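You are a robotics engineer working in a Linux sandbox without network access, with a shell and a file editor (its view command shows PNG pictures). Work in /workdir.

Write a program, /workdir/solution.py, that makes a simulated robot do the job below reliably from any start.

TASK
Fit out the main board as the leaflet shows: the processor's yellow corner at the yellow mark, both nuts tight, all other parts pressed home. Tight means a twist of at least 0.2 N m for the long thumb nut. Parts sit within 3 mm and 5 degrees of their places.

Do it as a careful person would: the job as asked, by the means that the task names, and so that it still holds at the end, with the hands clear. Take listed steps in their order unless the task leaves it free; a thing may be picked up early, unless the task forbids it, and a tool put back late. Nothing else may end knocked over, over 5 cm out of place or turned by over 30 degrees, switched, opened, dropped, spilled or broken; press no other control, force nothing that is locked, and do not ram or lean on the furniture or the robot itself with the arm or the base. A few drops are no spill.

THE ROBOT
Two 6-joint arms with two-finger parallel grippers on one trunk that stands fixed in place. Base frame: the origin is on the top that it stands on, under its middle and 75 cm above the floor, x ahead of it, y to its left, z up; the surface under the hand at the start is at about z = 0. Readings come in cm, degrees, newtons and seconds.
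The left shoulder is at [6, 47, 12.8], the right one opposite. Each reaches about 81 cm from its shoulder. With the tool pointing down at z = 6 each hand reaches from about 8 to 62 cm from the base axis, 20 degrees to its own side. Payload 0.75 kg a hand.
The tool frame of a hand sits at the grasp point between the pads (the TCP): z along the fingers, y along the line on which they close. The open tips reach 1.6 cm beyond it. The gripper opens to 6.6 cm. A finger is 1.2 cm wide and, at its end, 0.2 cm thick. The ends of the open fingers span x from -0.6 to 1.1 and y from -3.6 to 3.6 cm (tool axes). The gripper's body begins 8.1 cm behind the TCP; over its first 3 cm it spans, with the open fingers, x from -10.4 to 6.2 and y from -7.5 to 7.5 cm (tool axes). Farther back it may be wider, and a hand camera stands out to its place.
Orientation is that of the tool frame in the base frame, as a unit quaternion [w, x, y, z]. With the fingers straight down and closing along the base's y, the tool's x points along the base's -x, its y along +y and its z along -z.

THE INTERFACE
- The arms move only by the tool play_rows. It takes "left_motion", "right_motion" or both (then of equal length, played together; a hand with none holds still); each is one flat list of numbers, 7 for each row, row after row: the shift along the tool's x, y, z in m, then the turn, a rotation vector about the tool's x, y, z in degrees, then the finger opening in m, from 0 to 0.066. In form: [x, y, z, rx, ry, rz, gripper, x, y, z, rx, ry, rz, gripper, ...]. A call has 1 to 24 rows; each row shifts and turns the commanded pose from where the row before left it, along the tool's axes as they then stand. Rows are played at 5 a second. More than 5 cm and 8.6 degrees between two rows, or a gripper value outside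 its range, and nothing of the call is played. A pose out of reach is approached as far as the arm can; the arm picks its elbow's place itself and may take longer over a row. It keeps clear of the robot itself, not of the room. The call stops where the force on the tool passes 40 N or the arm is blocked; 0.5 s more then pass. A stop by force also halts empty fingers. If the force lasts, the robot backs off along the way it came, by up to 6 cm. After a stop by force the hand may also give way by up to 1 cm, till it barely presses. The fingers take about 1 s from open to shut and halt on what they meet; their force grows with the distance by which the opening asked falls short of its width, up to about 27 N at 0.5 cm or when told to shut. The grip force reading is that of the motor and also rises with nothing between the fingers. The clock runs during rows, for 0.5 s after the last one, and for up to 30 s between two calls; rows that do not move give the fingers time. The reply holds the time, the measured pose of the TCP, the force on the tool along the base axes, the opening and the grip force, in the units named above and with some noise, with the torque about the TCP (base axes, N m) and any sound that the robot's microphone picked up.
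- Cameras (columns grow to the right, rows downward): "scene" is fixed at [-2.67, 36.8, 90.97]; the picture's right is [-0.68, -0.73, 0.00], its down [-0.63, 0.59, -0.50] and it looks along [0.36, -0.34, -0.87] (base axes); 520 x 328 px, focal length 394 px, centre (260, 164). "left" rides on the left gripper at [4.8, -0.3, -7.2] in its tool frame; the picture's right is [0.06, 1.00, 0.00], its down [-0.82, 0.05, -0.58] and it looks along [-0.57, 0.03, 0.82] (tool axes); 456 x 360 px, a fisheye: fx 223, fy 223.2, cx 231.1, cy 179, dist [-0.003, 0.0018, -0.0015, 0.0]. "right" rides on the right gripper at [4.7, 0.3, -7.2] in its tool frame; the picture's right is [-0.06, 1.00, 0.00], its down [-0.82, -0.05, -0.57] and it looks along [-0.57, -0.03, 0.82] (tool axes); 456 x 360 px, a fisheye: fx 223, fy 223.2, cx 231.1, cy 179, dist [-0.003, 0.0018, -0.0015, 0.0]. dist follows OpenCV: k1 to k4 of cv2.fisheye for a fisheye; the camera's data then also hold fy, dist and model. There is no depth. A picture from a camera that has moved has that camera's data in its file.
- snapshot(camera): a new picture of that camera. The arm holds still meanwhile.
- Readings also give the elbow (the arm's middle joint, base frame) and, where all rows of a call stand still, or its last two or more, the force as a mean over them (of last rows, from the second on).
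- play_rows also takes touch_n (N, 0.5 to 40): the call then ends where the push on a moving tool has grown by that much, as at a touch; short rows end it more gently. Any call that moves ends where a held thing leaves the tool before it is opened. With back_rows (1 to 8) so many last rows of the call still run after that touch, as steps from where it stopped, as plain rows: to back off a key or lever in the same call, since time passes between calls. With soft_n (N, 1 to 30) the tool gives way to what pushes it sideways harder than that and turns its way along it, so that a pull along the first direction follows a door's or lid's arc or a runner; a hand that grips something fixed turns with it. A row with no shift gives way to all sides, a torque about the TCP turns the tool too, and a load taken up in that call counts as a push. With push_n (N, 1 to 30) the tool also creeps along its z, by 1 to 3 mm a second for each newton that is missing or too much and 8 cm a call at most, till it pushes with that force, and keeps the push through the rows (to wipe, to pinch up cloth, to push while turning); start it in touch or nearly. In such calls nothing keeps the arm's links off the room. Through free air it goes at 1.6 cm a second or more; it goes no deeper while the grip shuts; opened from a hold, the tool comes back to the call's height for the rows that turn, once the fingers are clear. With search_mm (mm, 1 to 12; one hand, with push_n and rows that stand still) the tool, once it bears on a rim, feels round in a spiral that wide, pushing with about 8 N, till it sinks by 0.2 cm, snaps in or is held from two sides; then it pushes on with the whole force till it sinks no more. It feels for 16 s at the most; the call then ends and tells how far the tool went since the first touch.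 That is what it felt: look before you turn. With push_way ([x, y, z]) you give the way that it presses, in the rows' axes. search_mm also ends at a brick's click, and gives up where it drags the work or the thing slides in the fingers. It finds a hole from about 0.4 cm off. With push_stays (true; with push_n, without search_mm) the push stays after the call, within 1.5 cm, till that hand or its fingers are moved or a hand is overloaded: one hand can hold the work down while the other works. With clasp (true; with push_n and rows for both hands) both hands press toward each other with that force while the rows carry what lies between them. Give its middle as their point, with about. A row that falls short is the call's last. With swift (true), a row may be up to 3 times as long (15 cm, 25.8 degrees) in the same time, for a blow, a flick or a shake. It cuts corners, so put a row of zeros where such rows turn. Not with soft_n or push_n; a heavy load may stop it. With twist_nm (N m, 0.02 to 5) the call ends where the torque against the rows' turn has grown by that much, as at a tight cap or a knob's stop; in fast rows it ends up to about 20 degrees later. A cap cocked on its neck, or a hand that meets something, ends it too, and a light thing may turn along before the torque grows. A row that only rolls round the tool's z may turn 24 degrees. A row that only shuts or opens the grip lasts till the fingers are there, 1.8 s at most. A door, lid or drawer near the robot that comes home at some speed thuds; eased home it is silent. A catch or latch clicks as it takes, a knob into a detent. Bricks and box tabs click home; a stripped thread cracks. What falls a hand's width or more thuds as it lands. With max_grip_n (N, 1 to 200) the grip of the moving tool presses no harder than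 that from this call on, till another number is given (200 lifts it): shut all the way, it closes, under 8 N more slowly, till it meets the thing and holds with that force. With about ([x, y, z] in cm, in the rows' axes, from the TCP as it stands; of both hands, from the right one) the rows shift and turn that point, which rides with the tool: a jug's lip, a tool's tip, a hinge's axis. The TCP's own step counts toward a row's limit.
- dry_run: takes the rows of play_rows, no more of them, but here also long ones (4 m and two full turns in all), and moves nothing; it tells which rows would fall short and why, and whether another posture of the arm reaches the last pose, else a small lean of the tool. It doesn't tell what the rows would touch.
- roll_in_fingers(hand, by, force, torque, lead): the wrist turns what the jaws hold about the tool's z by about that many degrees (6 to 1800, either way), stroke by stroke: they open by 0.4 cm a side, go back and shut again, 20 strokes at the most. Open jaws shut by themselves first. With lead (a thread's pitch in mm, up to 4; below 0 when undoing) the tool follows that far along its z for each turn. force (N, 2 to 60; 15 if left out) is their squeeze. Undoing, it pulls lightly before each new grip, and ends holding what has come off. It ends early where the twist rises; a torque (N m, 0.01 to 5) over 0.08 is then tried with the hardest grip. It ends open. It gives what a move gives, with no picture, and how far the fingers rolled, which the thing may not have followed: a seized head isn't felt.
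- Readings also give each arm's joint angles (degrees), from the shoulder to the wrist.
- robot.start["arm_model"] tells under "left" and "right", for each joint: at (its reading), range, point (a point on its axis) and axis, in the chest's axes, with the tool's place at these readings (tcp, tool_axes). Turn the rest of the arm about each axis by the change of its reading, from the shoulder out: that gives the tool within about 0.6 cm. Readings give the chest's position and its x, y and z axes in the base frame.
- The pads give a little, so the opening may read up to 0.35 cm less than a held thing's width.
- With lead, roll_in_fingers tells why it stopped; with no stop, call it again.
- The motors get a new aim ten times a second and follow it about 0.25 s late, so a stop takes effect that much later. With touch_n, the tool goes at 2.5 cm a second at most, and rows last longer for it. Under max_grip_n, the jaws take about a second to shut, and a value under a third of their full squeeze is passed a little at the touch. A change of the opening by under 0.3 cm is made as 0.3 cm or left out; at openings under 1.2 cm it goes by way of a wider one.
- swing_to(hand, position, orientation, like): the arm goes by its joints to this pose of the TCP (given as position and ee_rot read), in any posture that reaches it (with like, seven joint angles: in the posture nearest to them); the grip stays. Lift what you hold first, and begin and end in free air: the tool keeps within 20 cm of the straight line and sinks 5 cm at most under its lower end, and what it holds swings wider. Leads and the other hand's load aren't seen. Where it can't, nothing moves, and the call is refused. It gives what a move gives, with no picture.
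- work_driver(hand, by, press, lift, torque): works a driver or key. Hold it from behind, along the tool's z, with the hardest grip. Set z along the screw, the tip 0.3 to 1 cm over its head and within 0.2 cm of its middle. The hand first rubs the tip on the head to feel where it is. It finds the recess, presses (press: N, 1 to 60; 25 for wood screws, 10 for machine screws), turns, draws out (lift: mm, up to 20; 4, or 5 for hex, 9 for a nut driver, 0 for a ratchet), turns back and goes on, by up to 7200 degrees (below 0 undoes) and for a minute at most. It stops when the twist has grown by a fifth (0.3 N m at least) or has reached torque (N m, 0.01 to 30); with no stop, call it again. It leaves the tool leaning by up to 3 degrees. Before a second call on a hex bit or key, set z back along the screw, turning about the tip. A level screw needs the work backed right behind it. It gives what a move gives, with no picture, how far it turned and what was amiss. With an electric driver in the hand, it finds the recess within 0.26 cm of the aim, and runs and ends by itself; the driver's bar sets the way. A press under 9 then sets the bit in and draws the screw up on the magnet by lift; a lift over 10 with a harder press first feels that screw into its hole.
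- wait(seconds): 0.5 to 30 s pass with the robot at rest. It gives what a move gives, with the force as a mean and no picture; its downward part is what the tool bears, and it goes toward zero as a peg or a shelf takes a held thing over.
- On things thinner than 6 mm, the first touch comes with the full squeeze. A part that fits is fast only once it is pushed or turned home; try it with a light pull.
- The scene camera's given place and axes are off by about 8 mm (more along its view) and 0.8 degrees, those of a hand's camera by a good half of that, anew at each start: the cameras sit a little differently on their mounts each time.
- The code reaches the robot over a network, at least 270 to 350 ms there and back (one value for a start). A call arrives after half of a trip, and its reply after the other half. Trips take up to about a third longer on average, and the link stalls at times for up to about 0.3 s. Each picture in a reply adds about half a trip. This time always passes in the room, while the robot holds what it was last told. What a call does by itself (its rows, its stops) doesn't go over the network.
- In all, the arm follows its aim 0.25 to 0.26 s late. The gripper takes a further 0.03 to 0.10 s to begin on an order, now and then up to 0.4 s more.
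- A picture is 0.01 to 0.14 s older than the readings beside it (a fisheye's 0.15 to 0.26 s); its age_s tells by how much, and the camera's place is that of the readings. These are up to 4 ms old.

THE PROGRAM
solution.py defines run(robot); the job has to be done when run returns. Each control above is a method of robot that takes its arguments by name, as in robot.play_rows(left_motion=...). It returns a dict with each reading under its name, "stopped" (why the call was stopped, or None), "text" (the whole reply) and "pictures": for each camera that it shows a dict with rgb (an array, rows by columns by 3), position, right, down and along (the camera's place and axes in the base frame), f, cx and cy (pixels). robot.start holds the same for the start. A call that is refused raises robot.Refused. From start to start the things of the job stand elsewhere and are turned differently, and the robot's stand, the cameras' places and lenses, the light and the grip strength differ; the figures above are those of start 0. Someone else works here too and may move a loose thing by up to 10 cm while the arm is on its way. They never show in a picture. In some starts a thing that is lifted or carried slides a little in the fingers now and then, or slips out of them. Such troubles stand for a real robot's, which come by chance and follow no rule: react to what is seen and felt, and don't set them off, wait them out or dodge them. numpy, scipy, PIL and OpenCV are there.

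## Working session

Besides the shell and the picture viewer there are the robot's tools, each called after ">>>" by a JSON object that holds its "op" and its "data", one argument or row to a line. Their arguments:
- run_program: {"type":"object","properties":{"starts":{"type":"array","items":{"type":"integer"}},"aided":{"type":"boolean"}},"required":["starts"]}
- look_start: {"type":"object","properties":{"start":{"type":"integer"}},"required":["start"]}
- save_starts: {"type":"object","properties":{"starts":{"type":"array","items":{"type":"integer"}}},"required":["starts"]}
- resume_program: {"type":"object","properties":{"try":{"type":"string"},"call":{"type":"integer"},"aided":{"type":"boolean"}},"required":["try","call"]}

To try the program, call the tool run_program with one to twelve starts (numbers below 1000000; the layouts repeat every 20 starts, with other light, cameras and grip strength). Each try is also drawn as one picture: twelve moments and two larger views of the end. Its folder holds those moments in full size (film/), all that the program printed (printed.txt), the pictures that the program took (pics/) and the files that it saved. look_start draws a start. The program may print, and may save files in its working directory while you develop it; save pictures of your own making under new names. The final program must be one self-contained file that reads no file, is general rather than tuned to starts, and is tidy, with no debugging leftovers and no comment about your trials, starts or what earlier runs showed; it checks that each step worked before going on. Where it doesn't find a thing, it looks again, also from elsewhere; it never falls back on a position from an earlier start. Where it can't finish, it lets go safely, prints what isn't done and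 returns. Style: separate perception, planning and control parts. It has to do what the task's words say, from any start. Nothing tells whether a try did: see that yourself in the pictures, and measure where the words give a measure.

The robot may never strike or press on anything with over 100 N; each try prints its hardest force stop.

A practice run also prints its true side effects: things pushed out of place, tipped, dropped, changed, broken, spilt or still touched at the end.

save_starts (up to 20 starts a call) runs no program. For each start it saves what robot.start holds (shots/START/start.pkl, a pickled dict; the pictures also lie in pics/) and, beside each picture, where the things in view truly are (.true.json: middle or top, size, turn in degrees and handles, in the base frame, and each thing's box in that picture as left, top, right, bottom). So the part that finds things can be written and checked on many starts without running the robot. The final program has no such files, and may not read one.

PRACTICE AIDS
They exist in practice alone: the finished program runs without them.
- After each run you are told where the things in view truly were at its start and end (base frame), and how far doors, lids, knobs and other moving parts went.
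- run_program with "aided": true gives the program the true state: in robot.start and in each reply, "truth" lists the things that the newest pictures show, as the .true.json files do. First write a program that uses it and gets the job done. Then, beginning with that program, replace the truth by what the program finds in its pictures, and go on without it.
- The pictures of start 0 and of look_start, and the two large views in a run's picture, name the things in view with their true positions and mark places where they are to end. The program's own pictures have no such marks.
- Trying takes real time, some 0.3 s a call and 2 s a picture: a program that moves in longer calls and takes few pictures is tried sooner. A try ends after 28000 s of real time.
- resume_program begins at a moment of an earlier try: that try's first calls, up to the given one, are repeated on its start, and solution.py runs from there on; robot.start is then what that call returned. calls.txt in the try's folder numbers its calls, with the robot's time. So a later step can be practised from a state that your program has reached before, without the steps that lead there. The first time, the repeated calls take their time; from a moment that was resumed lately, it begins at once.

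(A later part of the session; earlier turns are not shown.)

```bash
cd /workdir; cat src/p_arm.py src/q_worker.py
```

```text
# ======================================================================================
# Control: one arm
# ======================================================================================


class Trouble(Exception):
    """A step did not work out."""


class Arm:
    """Drives one arm through postures, allowing for the joints' sag and for the slack that their friction leaves."""

    LEVER = np.array([50, 50, 35, 20, 20, 5])
    STIFFNESS = np.array([300, 300, 260, 100, 90, 10])
    SAG = np.radians([0, 0.158, 0.135, 0.7, 0.5, 0])

    def __init__(self, robot, side, chain):
        self.robot, self.side, self.chain = robot, side, chain
        self.snapped = False
        self.read(robot.start)
        self.aim, self.bias, self.extra, self.way = self.q.copy(), np.zeros(6), np.zeros(6), np.zeros(6)
        self.opening = WIDEST

    def read(self, reply):
        self.reply = reply
        self.q = self.chain.inverse(read_pose(reply, self.side))
        self.width = reply[self.side + "_width"]
        for sound in re.findall("snap|pop", reply["text"].partition("heard")[2]):
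            self.snapped = sound == "snap"

    def slack(self, q):
        return np.radians([0.1, 0.13 + 0.1 * self.chain.load(q)[1], 0.38, 0.12, 0.14, 0.15])

    def neutral(self, q):
        """The aim that holds a posture with no joint about to slip."""
        return q + self.bias - self.SAG * self.chain.load(q)

    def rows(self, aims, still):
        """One row for each aim, or several where it is too far for one."""
        rows = []
        for start, end in zip([self.aim, *aims], aims):
            leap = inv(self.chain.forward(start)) @ self.chain.forward(end)
            poses = self.chain.forward(np.linspace(start, end, 2 + int(max(np.linalg.norm(leap[:3, 3]) / 4.6, angle(leap) / 8.3))))
            steps = [inv(A) @ B for A, B in zip(poses, poses[1:])]
            rows += [np.round([*step[:3, 3] / 100, *np.degrees(rotvec(step)), self.opening / 100], 8) for step in steps]
        return rows + [[0, 0, 0, 0, 0, 0, self.opening / 100]] * still

    def play(self, aims, still=1, **options):
        """Goes through aims and stands still for some rows; tells whether all of them ran."""
        aims = np.clip(np.reshape(aims, (-1, 6)), self.chain.low + 0.005, self.chain.high - 0.005)
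        rows = self.rows(aims, still)
        for first in range(0, len(rows), 24):
            motion = [float(value) for row in rows[first:first + 24] for value in row]
            self.read(self.robot.play_rows(**{self.side + "_motion": motion}, **options))
            if self.reply["stopped"]:
                self.aim = self.q.copy()
                return False
            if "out of reach" in self.reply["text"]:
                self.relax()
                return False
        self.aim = aims[-1] if len(aims) else self.aim
        return True

    def follow(self, path, pace=3.5, free=True):
        """Moves through the postures of a path, at no more than pace cm a row; in free air it learns from how far it fell short."""
        start, slack = self.q.copy(), self.slack(path[-1])
        joint, way, leads = start, np.zeros(6), []
        postures = between_postures([start] + list(path), 0.004)
        for q in postures:
            moved = np.abs(q - joint) * self.LEVER > 0.03
            way, joint = np.where(moved, np.sign(q - joint), way), np.where(moved, q, joint)
            self.extra = self.extra * ((way == self.way) | (way == 0))
            leads.append(np.where(way * (q - joint) > 0, 0, joint - q) + way * (slack + self.extra))
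        aims, last, chosen = between_postures([self.aim, *(self.neutral(postures) + leads)], 0.006), self.chain.forward(self.aim), []
        for k, M in enumerate(self.chain.forward(aims)[:-1]):
            if np.linalg.norm(M[:3, 3] - last[:3, 3]) > pace or angle(inv(last) @ M) > min(6.5, 3 * pace + 1):
                chosen, last = chosen + [k], M
        if not self.play(aims[chosen + [-1]]):
            return False
        short, far = np.clip(path[-1] - self.q, -0.02, 0.02) * (way != 0) * free, np.abs(path[-1] - start) > 0.03
        self.bias += 0.3 * short * far
        self.extra = np.clip(self.extra + np.where(far, 0.4, 0.6) * way * short, -0.6 * slack, 0.012)
        self.way = np.where(way != 0, way, self.way)
        return True

    def relax(self):
        """Commands the present pose outright: the arm stops bearing on anything, and its aim is known again."""
        self.aim = self.neutral(self.q)
        M = self.chain.forward(self.aim)
        x, y, z, w = Rotation.from_matrix(M[:3, :3]).as_quat().tolist()
        self.read(self.robot.swing_to(hand=self.side, position=M[:3, 3].tolist(), orientation=[w, x, y, z],
                                      like=self.reply[self.side + "_joint angles"]))

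    def grip(self, opening):
        self.opening = opening
        self.play([], 2)

    def give(self, force):
        """How far the joints' aims must lead for the fingertips to push straight down with a force."""
        heights = (self.chain.forward(self.q + 1e-4 * np.eye(7, 6)) @ [*TIP, 1])[:, 2]
        return force * (heights[6] - heights[:6]) / 1e-2 / self.STIFFNESS

    def bear(self, goal, force):
        """Heads for a posture, pushes straight down there and eases off again."""
        lead, rest = self.give(force), self.neutral(goal)
        loaded = rest + lead + 0.5 * np.sign(lead) * self.slack(goal)
        self.play([*np.linspace(self.aim, rest, 3)[1:], *np.linspace(rest, loaded, 5)[1:], loaded, loaded, loaded, rest])

    def twist(self, postures, torque):
        """Gives the fingers time, then goes through postures; tells whether the twist rose to the torque on the way."""
        aims = self.neutral(postures)
        return not self.play([aims[0]] * 3 + list(aims[1:]), twist_nm=torque) and "torque grew" in self.reply["text"]

    def torque(self):
        """The twist that the hand puts on what it holds, about the tool's z."""
        return -self.chain.forward(self.q)[:3, 2] @ self.reply[self.side + "_ft_torque"]
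# ======================================================================================
# Control: looking and moving
# ======================================================================================

SURVEY = {"left": [(0, 4), (0, 2), (13, 4), (13, 18), (12, 31), (-2, 32), (-2, 19), (-18, 31), (-19, 17), (-19, 3)],
          "right": [(0, -5), (0, -4), (13, -12), (12, -29), (1, -32), (0, -19), (-13, -25), (-19, -7)]}


class Body:
    """Both arms with their cameras. One arm works at a time, while the other waits at its own side."""

    def __init__(self, robot):
        start = robot.start
        chains = {side: Chain(start["arm_model"][side], np.array(start["chest position"])) for side in SIDES}
        self.robot, self.eyes, self.scene = robot, Eyes(start, chains), Scene()
        self.arms = {side: Arm(robot, side, chains[side]) for side in SIDES}
        self.rests = {side: chains[side].inverse(pose(turn(Z, -s * 30) @ DOWN, (30, s * 33, 24))) for side, s in zip(SIDES, (1, -1))}
        self.rng = np.random.default_rng(0)
        self.hold = None

    def tool(self, side):
        return self.eyes.tool(side, self.arms[side].q)

    def picture(self, side):
        return self.robot.snapshot(camera=side)["pictures"][side]

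    def look(self, side):
        if self.hold:
            self.hold.part.pose = self.hold.carried(self.tool(self.hold.side))
        return self.eyes.develop(side, self.picture(side), self.arms[side].width, self.scene.bodies() + [self.hand(other(side))])

    def hand(self, side):
        return Solid(HAND_BODY + finger_pieces(self.arms[side].width), 100), self.tool(side)

    def holds(self, side):
        return self.hold is not None and self.hold.side == side

    def room(self):
        return Room(self.scene, self.hold and self.hold.part)

    def swing(self, side, goal):
        arm, load = self.arms[side], None
        if self.holds(side):
            load = self.hold.carried(np.eye(4))
            load = apply(load, looks_of(self.hold.part.kind).outline + self.hold.part.kind.middle())
        if not arm.follow(route(self.eyes, self.room(), side, arm.q, goal, max(arm.opening, arm.width), load)):
            raise Trouble("the arm was stopped on its way")

    def park(self, side):
        if np.abs(self.arms[side].q - self.rests[side]).max() > 0.1:
            self.swing(side, self.rests[side])

    def travel(self, side, goal):
        """Takes one arm to a posture, after the other has made way."""
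        self.park(other(side))
        self.swing(side, goal)

    def glide(self, side, M, pace=1.5):
        """Moves the tool straight to a pose."""
        now = self.tool(side)
        count = 1 + int(max(np.linalg.norm(M[:3, 3] - now[:3, 3]) / 0.7, angle(inv(now) @ M) / 4))
        path = self.eyes.posture(side, np.array([blend(now, M, s) for s in np.linspace(0, 1, count + 1)[1:]]))
        if not np.isfinite(path).all():
            raise Trouble("the place is out of reach")
        if not self.arms[side].follow(path, pace):
            raise Trouble("the hand was stopped")
        if np.linalg.norm(self.tool(side)[:3, 3] - M[:3, 3]) > 1.5:
            self.arms[side].relax()
            raise Trouble("the hand was held up")

    def trim(self, side, grip, goal, joints=(3, 4)):
        """Takes up the last error of a frame, in which the tool has the pose grip, with the wrist and perhaps the elbow.

        The wrist alone corrects only sideways; the shoulder's friction makes it too coarse for such steps."""
        arm, joints = self.arms[side], list(joints)
        weights = np.array([1, 1, 2 in joints, 2, 2, 2])
        errors = weights * [difference(goal, M @ inv(grip)) for M in self.eyes.tool(side, arm.q + 1e-3 * np.eye(7, 6)[joints + [6]])]
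        step = np.linalg.lstsq((errors[-1] - errors[:-1]).T / 1e-3, errors[-1], rcond=None)[0]
        if not arm.follow([arm.q + step @ np.eye(6)[joints]], 0.3):
            raise Trouble("the hand was stopped")

    def steer(self, side, postures, point, places):
        """The postures with the wrist turned so that a point of the tool is over the given places."""
        def ground(q):
            return (self.eyes.tool(side, q) @ [*point, 1])[..., :2]

        slopes = (ground(postures[0] + 1e-3 * np.eye(6)[3:5]) - ground(postures[0])) / 1e-3
        return postures + (places - ground(postures)) @ np.linalg.solve(slopes, np.eye(6)[3:5])

    def approach(self, side, M, stops, way=Z):
        """Moves in on a pose by steps that end so far before it, each taking up the error that the last one left."""
        for k, distance in enumerate(stops):
            left = (self.tool(side)[:3, 3] - M[:3, 3]) @ way
            if left > distance + 0.08:
                self.glide(side, shift(distance * way) @ M, 1.0 if k == 0 else 0.4)

    def rise(self, side, height):
        """Lifts the tool straight up, as far as the arm reaches."""
        M, chain = self.tool(side), self.arms[side].chain
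        while height > 1 and chain.margin(self.eyes.posture(side, shift(height * Z) @ M)) < -0.5:
            height -= 0.5
        self.glide(side, shift(height * Z) @ M, 0.8)

    def find_kit(self):
        for side in SIDES:
            self.eyes.see_fingers(side, self.robot.start["pictures"][side], self.arms[side].width)
            self.arms[side].relax()
        self.arms["right"].follow([self.rests["right"]])
        arm = self.arms["left"]
        for x, y in ((34, 8), (30, 18), (30, -2), (38, 0), (26, 8)):
            arm.follow([arm.chain.inverse(pose(turn(Y, 15) @ DOWN, (x, y, 19)))])
            picture = self.picture("left")
            if self.eyes.find_stand("left", picture, arm.width):
                self.eyes.develop("left", picture, arm.width, [])
                return
        raise Trouble("the board is not to be seen")

    def survey(self):
        """Views of the whole work place. Each picture is developed anew once all of them have taught the calibration."""
        room, taken = self.room(), []
        for side in SIDES:
            ways = []
            for x, y in SURVEY[side]:
                target, arm = np.array([x, y, 2.0]), self.arms[side]
                goal = viewpoint(self.eyes, room, side, arm.q, target, 21, ways[-2:], self.rng, 1.6, 9)
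                if goal is not None:
                    self.travel(side, goal)
                    picture = self.picture(side)
                    view = self.eyes.develop(side, picture, arm.width, self.scene.bodies())
                    ways.append(unit(view.pose[:3, 3] - target))
                    taken.append((side, picture, arm.width, self.scene.bodies(), not view.located))
        return [self.eyes.develop(*shot) for shot in taken]

    def close_views(self, place, count, distance):
        """Views of a place from different sides, taken by the nearer hand as far as it can."""
        views, room = [], self.room()
        sides = SIDES if apply(inv(self.eyes.calibration.base()), place)[1] > 0 else SIDES[::-1]
        for _ in range(count):
            ways = [unit(view.pose[:3, 3] - place) for view in views]
            for side in sides:
                goal = viewpoint(self.eyes, room, side, self.arms[side].q, place, distance, ways, self.rng)
                if goal is not None:
                    self.arms[side].opening = WIDEST
                    self.travel(side, goal)
                    views.append(self.look(side))
                    break
        return views

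    def locate(self, part):
        """Makes sure of where a part is: looks closely at the place where it may be, and failing that everywhere."""
        views, looked, surveyed = [], [], False
        for attempt in range(9):
            enough = part.place is None or sum(np.linalg.norm(part.place - place) < 4 for place in looked) > 1
            if part.sure or (part.pose is not None and enough):
                return
            if not enough:
                looked.append(part.place)
                views += self.close_views(part.place, 2, 19 if part.pose is None else 13)
            elif not surveyed:
                views, surveyed = views + self.survey(), True
            elif part.place is not None:
                part.ghosts.append(part.place)
            if part.pose is not None:
                part.lose()
            find_parts(self.scene, [part], views, self.rng, 0.9 - 0.03 * attempt)
        if part.pose is None:
            raise Trouble("the part is not to be found")
```

```bash
cd /workdir; cat src/r_skills.py src/s_fitting.py src/t_job.py
```

```text
# ======================================================================================
# Control: handling the parts
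# ======================================================================================

HOVER = 3.0


class Hands(Body):
    """Takes parts up, sets them down and hands them over."""

    def close_on(self, side, part, grasp):
        arm, tool, opening = self.arms[side], self.tool(side), self.arms[side].opening
        arm.grip(0.0)
        if not -0.45 < arm.width - grasp.widths[0] < 0.25:
            if arm.width < 0.2:
                part.ghosts.append(part.middle())
            arm.grip(opening)
            raise Trouble("the fingers did not meet the part as they should")
        return Hold(side, part, grasp, tool)

    def still_holds(self):
        hold = self.hold
        return self.arms[hold.side].width > max(hold.grasp.widths[0] - 0.6, 0.25)

    def see_held(self, watched=False):
        """Looks at the held part, with the other hand's camera too if that watches it; tells whether its pose is clear."""
        hold, side = self.hold, self.hold.side
        if not self.still_holds():
            raise Trouble("the part has left the fingers")
        views, bodies = [self.look(side)], self.scene.surroundings(hold.part)
        if watched:
            views.append(self.look(other(side)))
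            bodies += [self.hand(hand) for hand in SIDES]
            align_to_fingers(views[1], self.tool(side), self.arms[side].width, bodies + [(hold.part.kind.solid, hold.part.pose)])
        clear = hold.update(views, bodies, self.tool(side))
        hold.doubtful = not clear or (hold.doubtful and not watched)
        return clear

    def inspect(self):
        """Shows the held part to the other hand's camera. If its pose stays in doubt, it had better be set down."""
        hold, watcher = self.hold, other(self.hold.side)
        self.park(watcher)
        self.arms[watcher].opening, before = WIDEST, hold.grasp.poses[0]
        postures = showing(self.eyes, self.room(), hold, {side: arm.q for side, arm in self.arms.items()}, self.rng)
        for side in (hold.side, watcher) if postures else ():
            self.swing(side, postures[side])
        hold.misses += not (postures and self.see_held(True))
        hold.doubtful, hold.alarms = False, hold.alarms + (not has_strayed(hold.grasp.poses[0], before, 0.22, 6))

    def see_resting(self, side, part):
        """Checks with a new picture that a part is where it is thought to be."""
        if not confirm(self.scene, part, self.look(side)):
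            part.lose()
            raise Trouble("the part is not where it should be")

    def pick(self, part, move):
        side, grasp = move.side, move.grasp
        part.pose = move.site
        target = part.pose @ grasp.poses[0]
        self.arms[side].opening = Room(self.scene, part).opening_for(target, grasp, 1.8)
        self.travel(side, self.eyes.posture(side, shift(HOVER * Z) @ target))
        self.see_resting(side, part)
        if has_strayed(part.pose @ grasp.poses[0], target):
            return
        part.doubt()
        self.approach(side, part.pose @ grasp.poses[0], (1.3, 0.45, 0, 0))
        self.hold, part.fast = self.close_on(side, part, grasp), False
        self.rise(side, HOVER)
        self.see_held()

    def release(self):
        hold, tool = self.hold, self.tool(self.hold.side)
        opening = self.room().opening_for(shift(0.2 * Z) @ tool, hold.grasp, LEEWAY)
        self.hold, hold.part.pose = None, hold.carried(tool)
        hold.part.doubt()
        self.arms[hold.side].grip(opening)

    def hover_over(self, site, height):
        """Carries the held part over a site; tells whether it still sits in the fingers as was reckoned."""
        hold, target = self.hold, self.hold.tool_for(site)
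        self.travel(hold.side, self.eyes.posture(hold.side, shift(height * Z) @ target))
        return self.see_held() and not has_strayed(hold.tool_for(site), target)

    def lowest_lift(self, site):
        """How near to a site the fingers let the held part be lowered."""
        lifts = np.arange(0, 1.0, 0.05)
        tools = np.array([shift(lift * Z) @ self.hold.tool_for(site) for lift in lifts[:-1]])
        return lifts[np.argmax(np.r_[self.room().hand_gap(tools, self.hold.grasp.widths[0], -1), 0] >= 0)]

    def stage(self, site):
        hold = self.hold
        if self.hover_over(site, 2.2):
            self.approach(hold.side, hold.tool_for(site), self.lowest_lift(site) + np.array([0.8, 0.25, -0.1]))
            self.release()
            self.rise(hold.side, HOVER)
            self.see_resting(hold.side, hold.part)

    def hand_over(self, move):
        hold, taker, grasp = self.hold, move.side, move.grasp
        part, giver = hold.part, hold.side
        self.travel(giver, self.eyes.posture(giver, hold.tool_for(move.site)))
        self.see_held()
        target = part.pose @ grasp.poses[0]
        back = -target[:3, 2]
        self.arms[taker].opening = min(grasp.widths[0] + 1.2, WIDEST)
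        self.swing(taker, self.eyes.posture(taker, shift(7 * back) @ target))
        self.approach(taker, target, (3.5,), back)
        view = self.look(taker)
        fit = fit_pose([view], part.kind.solid, part.pose, self.scene.surroundings(part) + [self.hand(giver)], spread(0.15, 1.5))
        part.pose = fit.pose if fit.match > 0.45 else part.pose
        self.approach(taker, part.pose @ grasp.poses[0], (1.5, 0.5, 0), back)
        try:
            self.hold = self.close_on(taker, part, grasp)
            self.arms[giver].grip(hold.grasp.openings()[0])
        finally:
            empty = other(self.hold.side)
            self.glide(empty, self.tool(empty) @ shift(-6 * Z))
        self.see_held(True)

    def recover(self):
        """Brings the hands into free air and settles what they hold."""
        hold = self.hold
        if hold and not self.still_holds():
            hold.part.pose = hold.carried(self.tool(hold.side))
            hold.part.lose()
            self.hold = None
        for side, arm in self.arms.items():
            if not self.holds(side) and arm.opening < arm.width - 0.3:
                arm.grip(min(arm.width + LEEWAY, WIDEST))
            if self.room().hand_gap(self.tool(side)[None], arm.width, 2)[0] < 1 or self.holds(side):
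                self.rise(side, 2.0)
        if self.hold:
            self.see_held()
# ======================================================================================
# Control: putting the parts in
# ======================================================================================

NUT_OPENING, SEATED, TIGHT = 3.3, 0.2, 0.32

# Tries at a socket: the turn in degrees, the spiral's radius and the force. A round part's turn is not known so well.
TRIES = [(0, 0.22, 3), (0, 0.34, 5)]
ROUND_TRIES = [(yaw, 0.22, 4) for yaw in (0, 6, -6, 12, -12)]


class Fitter(Hands):
    """Lays, presses and screws parts into their seats."""

    def offset(self, site):
        """Where the held part's foot is, counted from its seat."""
        return self.hold.carried(self.tool(self.hold.side))[:3, 3] - site[:3, 3]

    def line_up(self, site, height):
        """Lowers the held part till its foot is centred at a height over its seat."""
        hold = self.hold
        self.approach(hold.side, hold.tool_for(site), (height + 0.5, height))
        for _ in range(3):
            if np.linalg.norm(self.offset(site)[:2]) > 0.05:
                self.trim(hold.side, hold.grasp.poses[0], site)

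    def lay_in(self, site):
        """Lowers a loose-fitting part between its guides, as far as the fingers can go."""
        hold, lowest = self.hold, self.lowest_lift(site)
        for _ in range(3):
            self.line_up(site, max(hold.part.kind.entry, lowest) + 0.2)
            self.approach(hold.side, hold.tool_for(site), (lowest,))
            if self.offset(site)[2] < lowest + 0.2 and np.linalg.norm(self.offset(site)[:2]) < 0.15:
                return

    def wriggle(self, site, radius, force):
        """Lets the held part bear lightly on its socket's rim, while the wrist leads its foot round in a spiral."""
        hold = self.hold
        arm, share = self.arms[hold.side], np.linspace(0, 1, 73)[1:]
        heights = np.interp(share, (0, 0.1), (self.offset(site)[2], min(hold.part.kind.entry - 0.05, self.offset(site)[2])))
        radii = np.interp(share, (0.15, 0.25, 0.88, 1), (0, 0.05, radius, 0))
        places = site[:2, 3] + radii[:, None] * np.c_[np.cos(28 * share), np.sin(28 * share)]
        postures = self.eyes.posture(hold.side, np.array([shift(height * Z) for height in heights]) @ hold.tool_for(site))
        postures = self.steer(hold.side, postures, inv(hold.grasp.poses[0])[:3, 3], places)
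        if not arm.follow(postures + np.outer(np.interp(share, (0.1, 0.25), (0, force)), arm.give(1)), 0.1, free=False):
            raise Trouble("the hand was stopped")

    def is_in(self, site, height):
        """Looks whether the held part stands upright in its socket, with its foot below a height over its seat."""
        clear, offset = self.see_held(), self.offset(site)
        return clear and offset[2] < height and np.linalg.norm(offset[:2]) < 0.3 and self.hold.part.pose[2, 2] > 0.98

    def press(self, side, target, forces):
        """Pushes the tool down toward a pose, harder step by step till something snaps, and takes up its sideways drift."""
        arm, drift = self.arms[side], np.zeros(3)
        for force in forces:
            if not arm.snapped:
                arm.bear(self.eyes.posture(side, shift(-drift) @ target), force)
                drift += np.clip(apply(self.tool(side), TIP) - apply(target, TIP), -0.3, 0.3) * [1, 1, 0]

    def feel_in(self, site):
        """Feels the held part into its socket and pushes it on; tells whether it may be let go."""
        hold = self.hold
        kind, arm = hold.part.kind, self.arms[hold.side]
        arm.snapped = False
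        for attempt, (yaw, radius, force) in enumerate(ROUND_TRIES if kind is BEEPER else TRIES):
            turned, target = site @ pose(turn(Z, yaw)), hold.tool_for(site)
            if attempt:
                self.rise(hold.side, 1.2)
                if not self.see_held() or has_strayed(hold.tool_for(site), target):
                    return False
            self.line_up(turned, kind.entry + 0.3)
            self.wriggle(turned, radius, force)
            if self.offset(site)[2] < kind.entry - 0.1:
                self.press(hold.side, hold.tool_for(turned), kind.forces)
            if arm.snapped or ((hold.part.misses or not kind.snaps()) and kind is not BEEPER and self.is_in(site, kind.entry - 0.3)):
                return True
        return False

    def put_in(self, site):
        hold = self.hold
        side, part = hold.side, hold.part
        part.hints["seat"] = site
        if not self.hover_over(site, part.kind.entry + 1.5):
            return
        if part.kind is PROCESSOR:
            self.lay_in(site)
        elif not self.feel_in(site):
            hold.miss()
            raise Trouble("the part did not go into its socket")
        if part.kind is NUT:
            self.screw_on(side, part, site)
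        else:
            self.release()
        self.withdraw(side, part, site)

    def withdraw(self, side, part, site):
        """Takes the hand off a part at its seat and checks on the part; one that has snapped in and not popped out again is home."""
        self.rise(side, HOVER)
        if self.arms[side].snapped and part.kind.snaps():
            part.pose, part.fast, part.sure = site, True, True
        else:
            self.see_resting(side, part)

    def fasten(self, part, move):
        """Screws or presses home a part that stands loose in its socket."""
        side, arm, target = move.side, self.arms[move.side], move.site @ move.grasp.poses[0]
        arm.opening, arm.snapped = NUT_OPENING if part.kind is NUT else move.grasp.widths[0], False
        self.travel(side, self.eyes.posture(side, shift(HOVER * Z) @ target))
        self.see_resting(side, part)
        part.doubt()
        if part.kind is NUT:
            self.approach(side, target, (2.0, 1.0, 0.3))
            self.screw_on(side, part, move.site)
        else:
            height = part.pose[2, 3] - move.site[2, 3]
            self.approach(side, target, (height + 0.7, height + 0.15))
            self.trim(side, shift(-TIP), target @ shift(TIP))
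            self.press(side, target, part.kind.forces + (part.kind.forces[-1] + 5,))
        self.withdraw(side, part, move.site)

    def straddle(self, side, site):
        """Sets the open fingers round the nut's head, with their tips just above the heat sink."""
        for _ in range(6):
            tips = self.tool(side) @ shift(TIP)
            goal = pose(between(tips[:3, 2], -Z) @ tips[:3, :3], site[:3, 3] + NUT_GRIP * Z)
            error = difference(tips, goal)
            if np.linalg.norm(error[:2]) > 0.5:
                self.rise(side, 2.0)
                self.approach(side, goal @ shift(-TIP), (1.6, 0.6))
            elif abs(error[2]) > 0.5 or np.linalg.norm(error[3:]) > 0.035:
                self.glide(side, goal @ shift(-TIP), 0.4)
            elif abs(error[2]) > 0.2:
                self.trim(side, shift(-TIP), goal, (2, 3, 4))
            else:
                return

    def orbit(self, side, site, end):
        """Postures that turn the last joint to an angle, while the middle of the fingertips stays over the site."""
        q = self.arms[side].q
        return self.steer(side, np.linspace(q, np.r_[q[:5], end], 2 + int(abs(end - q[5]) / 0.14)), TIP, site[:2, 3])

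    def tighten(self, side, site):
        """Turns the gripped nut on in small steps, since a stop on torque springs back; tells whether it bears the full twist."""
        arm = self.arms[side]
        for _ in range(16):
            if arm.q[5] > arm.chain.high[5] - 0.15 or not arm.play([arm.neutral(self.orbit(side, site, arm.q[5] + 0.1)[-1])], 3):
                break
            if arm.torque() > TIGHT:
                return True
        return False

    def screw_on(self, side, part, site):
        """Turns a nut, which the hand holds or straddles, stroke by stroke till it is tight."""
        arm = self.arms[side]
        part.pose = site
        part.doubt()
        for _ in range(12):
            if not self.hold:
                self.straddle(side, site)
            arm.twist(self.orbit(side, site, arm.chain.low[5] + 0.15), SEATED)
            if not self.hold:
                self.straddle(side, site)
            self.hold, arm.opening = None, 0.0
            part.fast = arm.twist(self.orbit(side, site, arm.chain.high[5] - 0.15), SEATED) and self.tighten(side, site)
            if arm.width < 1.9 or part.fast:
                break
            arm.opening = NUT_OPENING
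            arm.play([arm.neutral(arm.q)], 2)
        arm.grip(NUT_OPENING)
# ======================================================================================
# The job
# ======================================================================================


def is_near(part, seat, aside, above):
    """Whether a part stands the right way round and no farther than that from its seat."""
    offset = part.middle() - apply(seat, part.kind.middle())
    return np.linalg.norm(offset[:2]) < aside and offset[2] < above and \
        any(angle(inv(seat @ S) @ part.pose) < 12 for S in part.kind.symmetries())


def is_home(part, seat):
    if part.kind in (PROCESSOR, SINK):
        return is_near(part, seat, 0.2, 0.2)
    return part.fast and is_near(part, seat, 0.45, 0.4)


class Job(Fitter):
    """Works through the leaflet."""

    SETBACKS = 12

    def explore(self):
        self.find_kit()
        views = self.survey()
        self.scene.map_ground(views, self.eyes.calibration.base())
        find_parts(self.scene, self.scene.parts, views, self.rng)
        for part in self.scene.parts:
            if part.pose is None:
                with contextlib.suppress(Trouble):
                    self.locate(part)

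    def bring_home(self, part, seat, setbacks):
        planner, pressed = None, False
        for _ in range(16):
            hold = self.hold
            if hold and hold.doubtful:
                self.inspect()
            if not hold:
                self.locate(part)
                if is_home(part, seat):
                    return
                square_up(self.scene, part)
            planner = planner or Planner(self.eyes, self.scene, part, seat, lambda n: self.rng.uniform(0, 0.4 * setbacks, n))
            if hold:
                move = planner.onward(hold.side, hold.grasp, hold.misses)
            elif is_near(part, seat, 0.3, part.kind.entry) and (part.kind is NUT or (part.kind.forces and not pressed)):
                move, pressed = planner.fasten(), True
            else:
                move = planner.pick(part.pose)
            if move is None:
                part.sure = False
                raise Trouble("there is no way to its seat")
            if move.action == "pick":
                self.pick(part, move)
            elif move.action == "stage":
                self.stage(move.site)
            elif move.action == "hand over":
                self.hand_over(move)
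            elif move.action == "seat":
                self.put_in(move.site)
                pressed = False
            else:
                self.fasten(part, move)
        raise Trouble("the part does not get nearer to its seat")

    def install(self, name, kind, seat):
        """Does one step, trying again after a setback; tells whether it is done."""
        part = min((p for p in self.scene.parts if p.kind is kind and p.step is None), key=lambda p: (p.pose is None, not p.sure))
        for setbacks in range(self.SETBACKS):
            try:
                if setbacks:
                    self.recover()
                self.bring_home(part, seat, setbacks)
                part.pose, part.step = seat, name
                return True
            except (Trouble, self.robot.Refused) as trouble:
                print(f"{name}: {trouble}")
        return False
```

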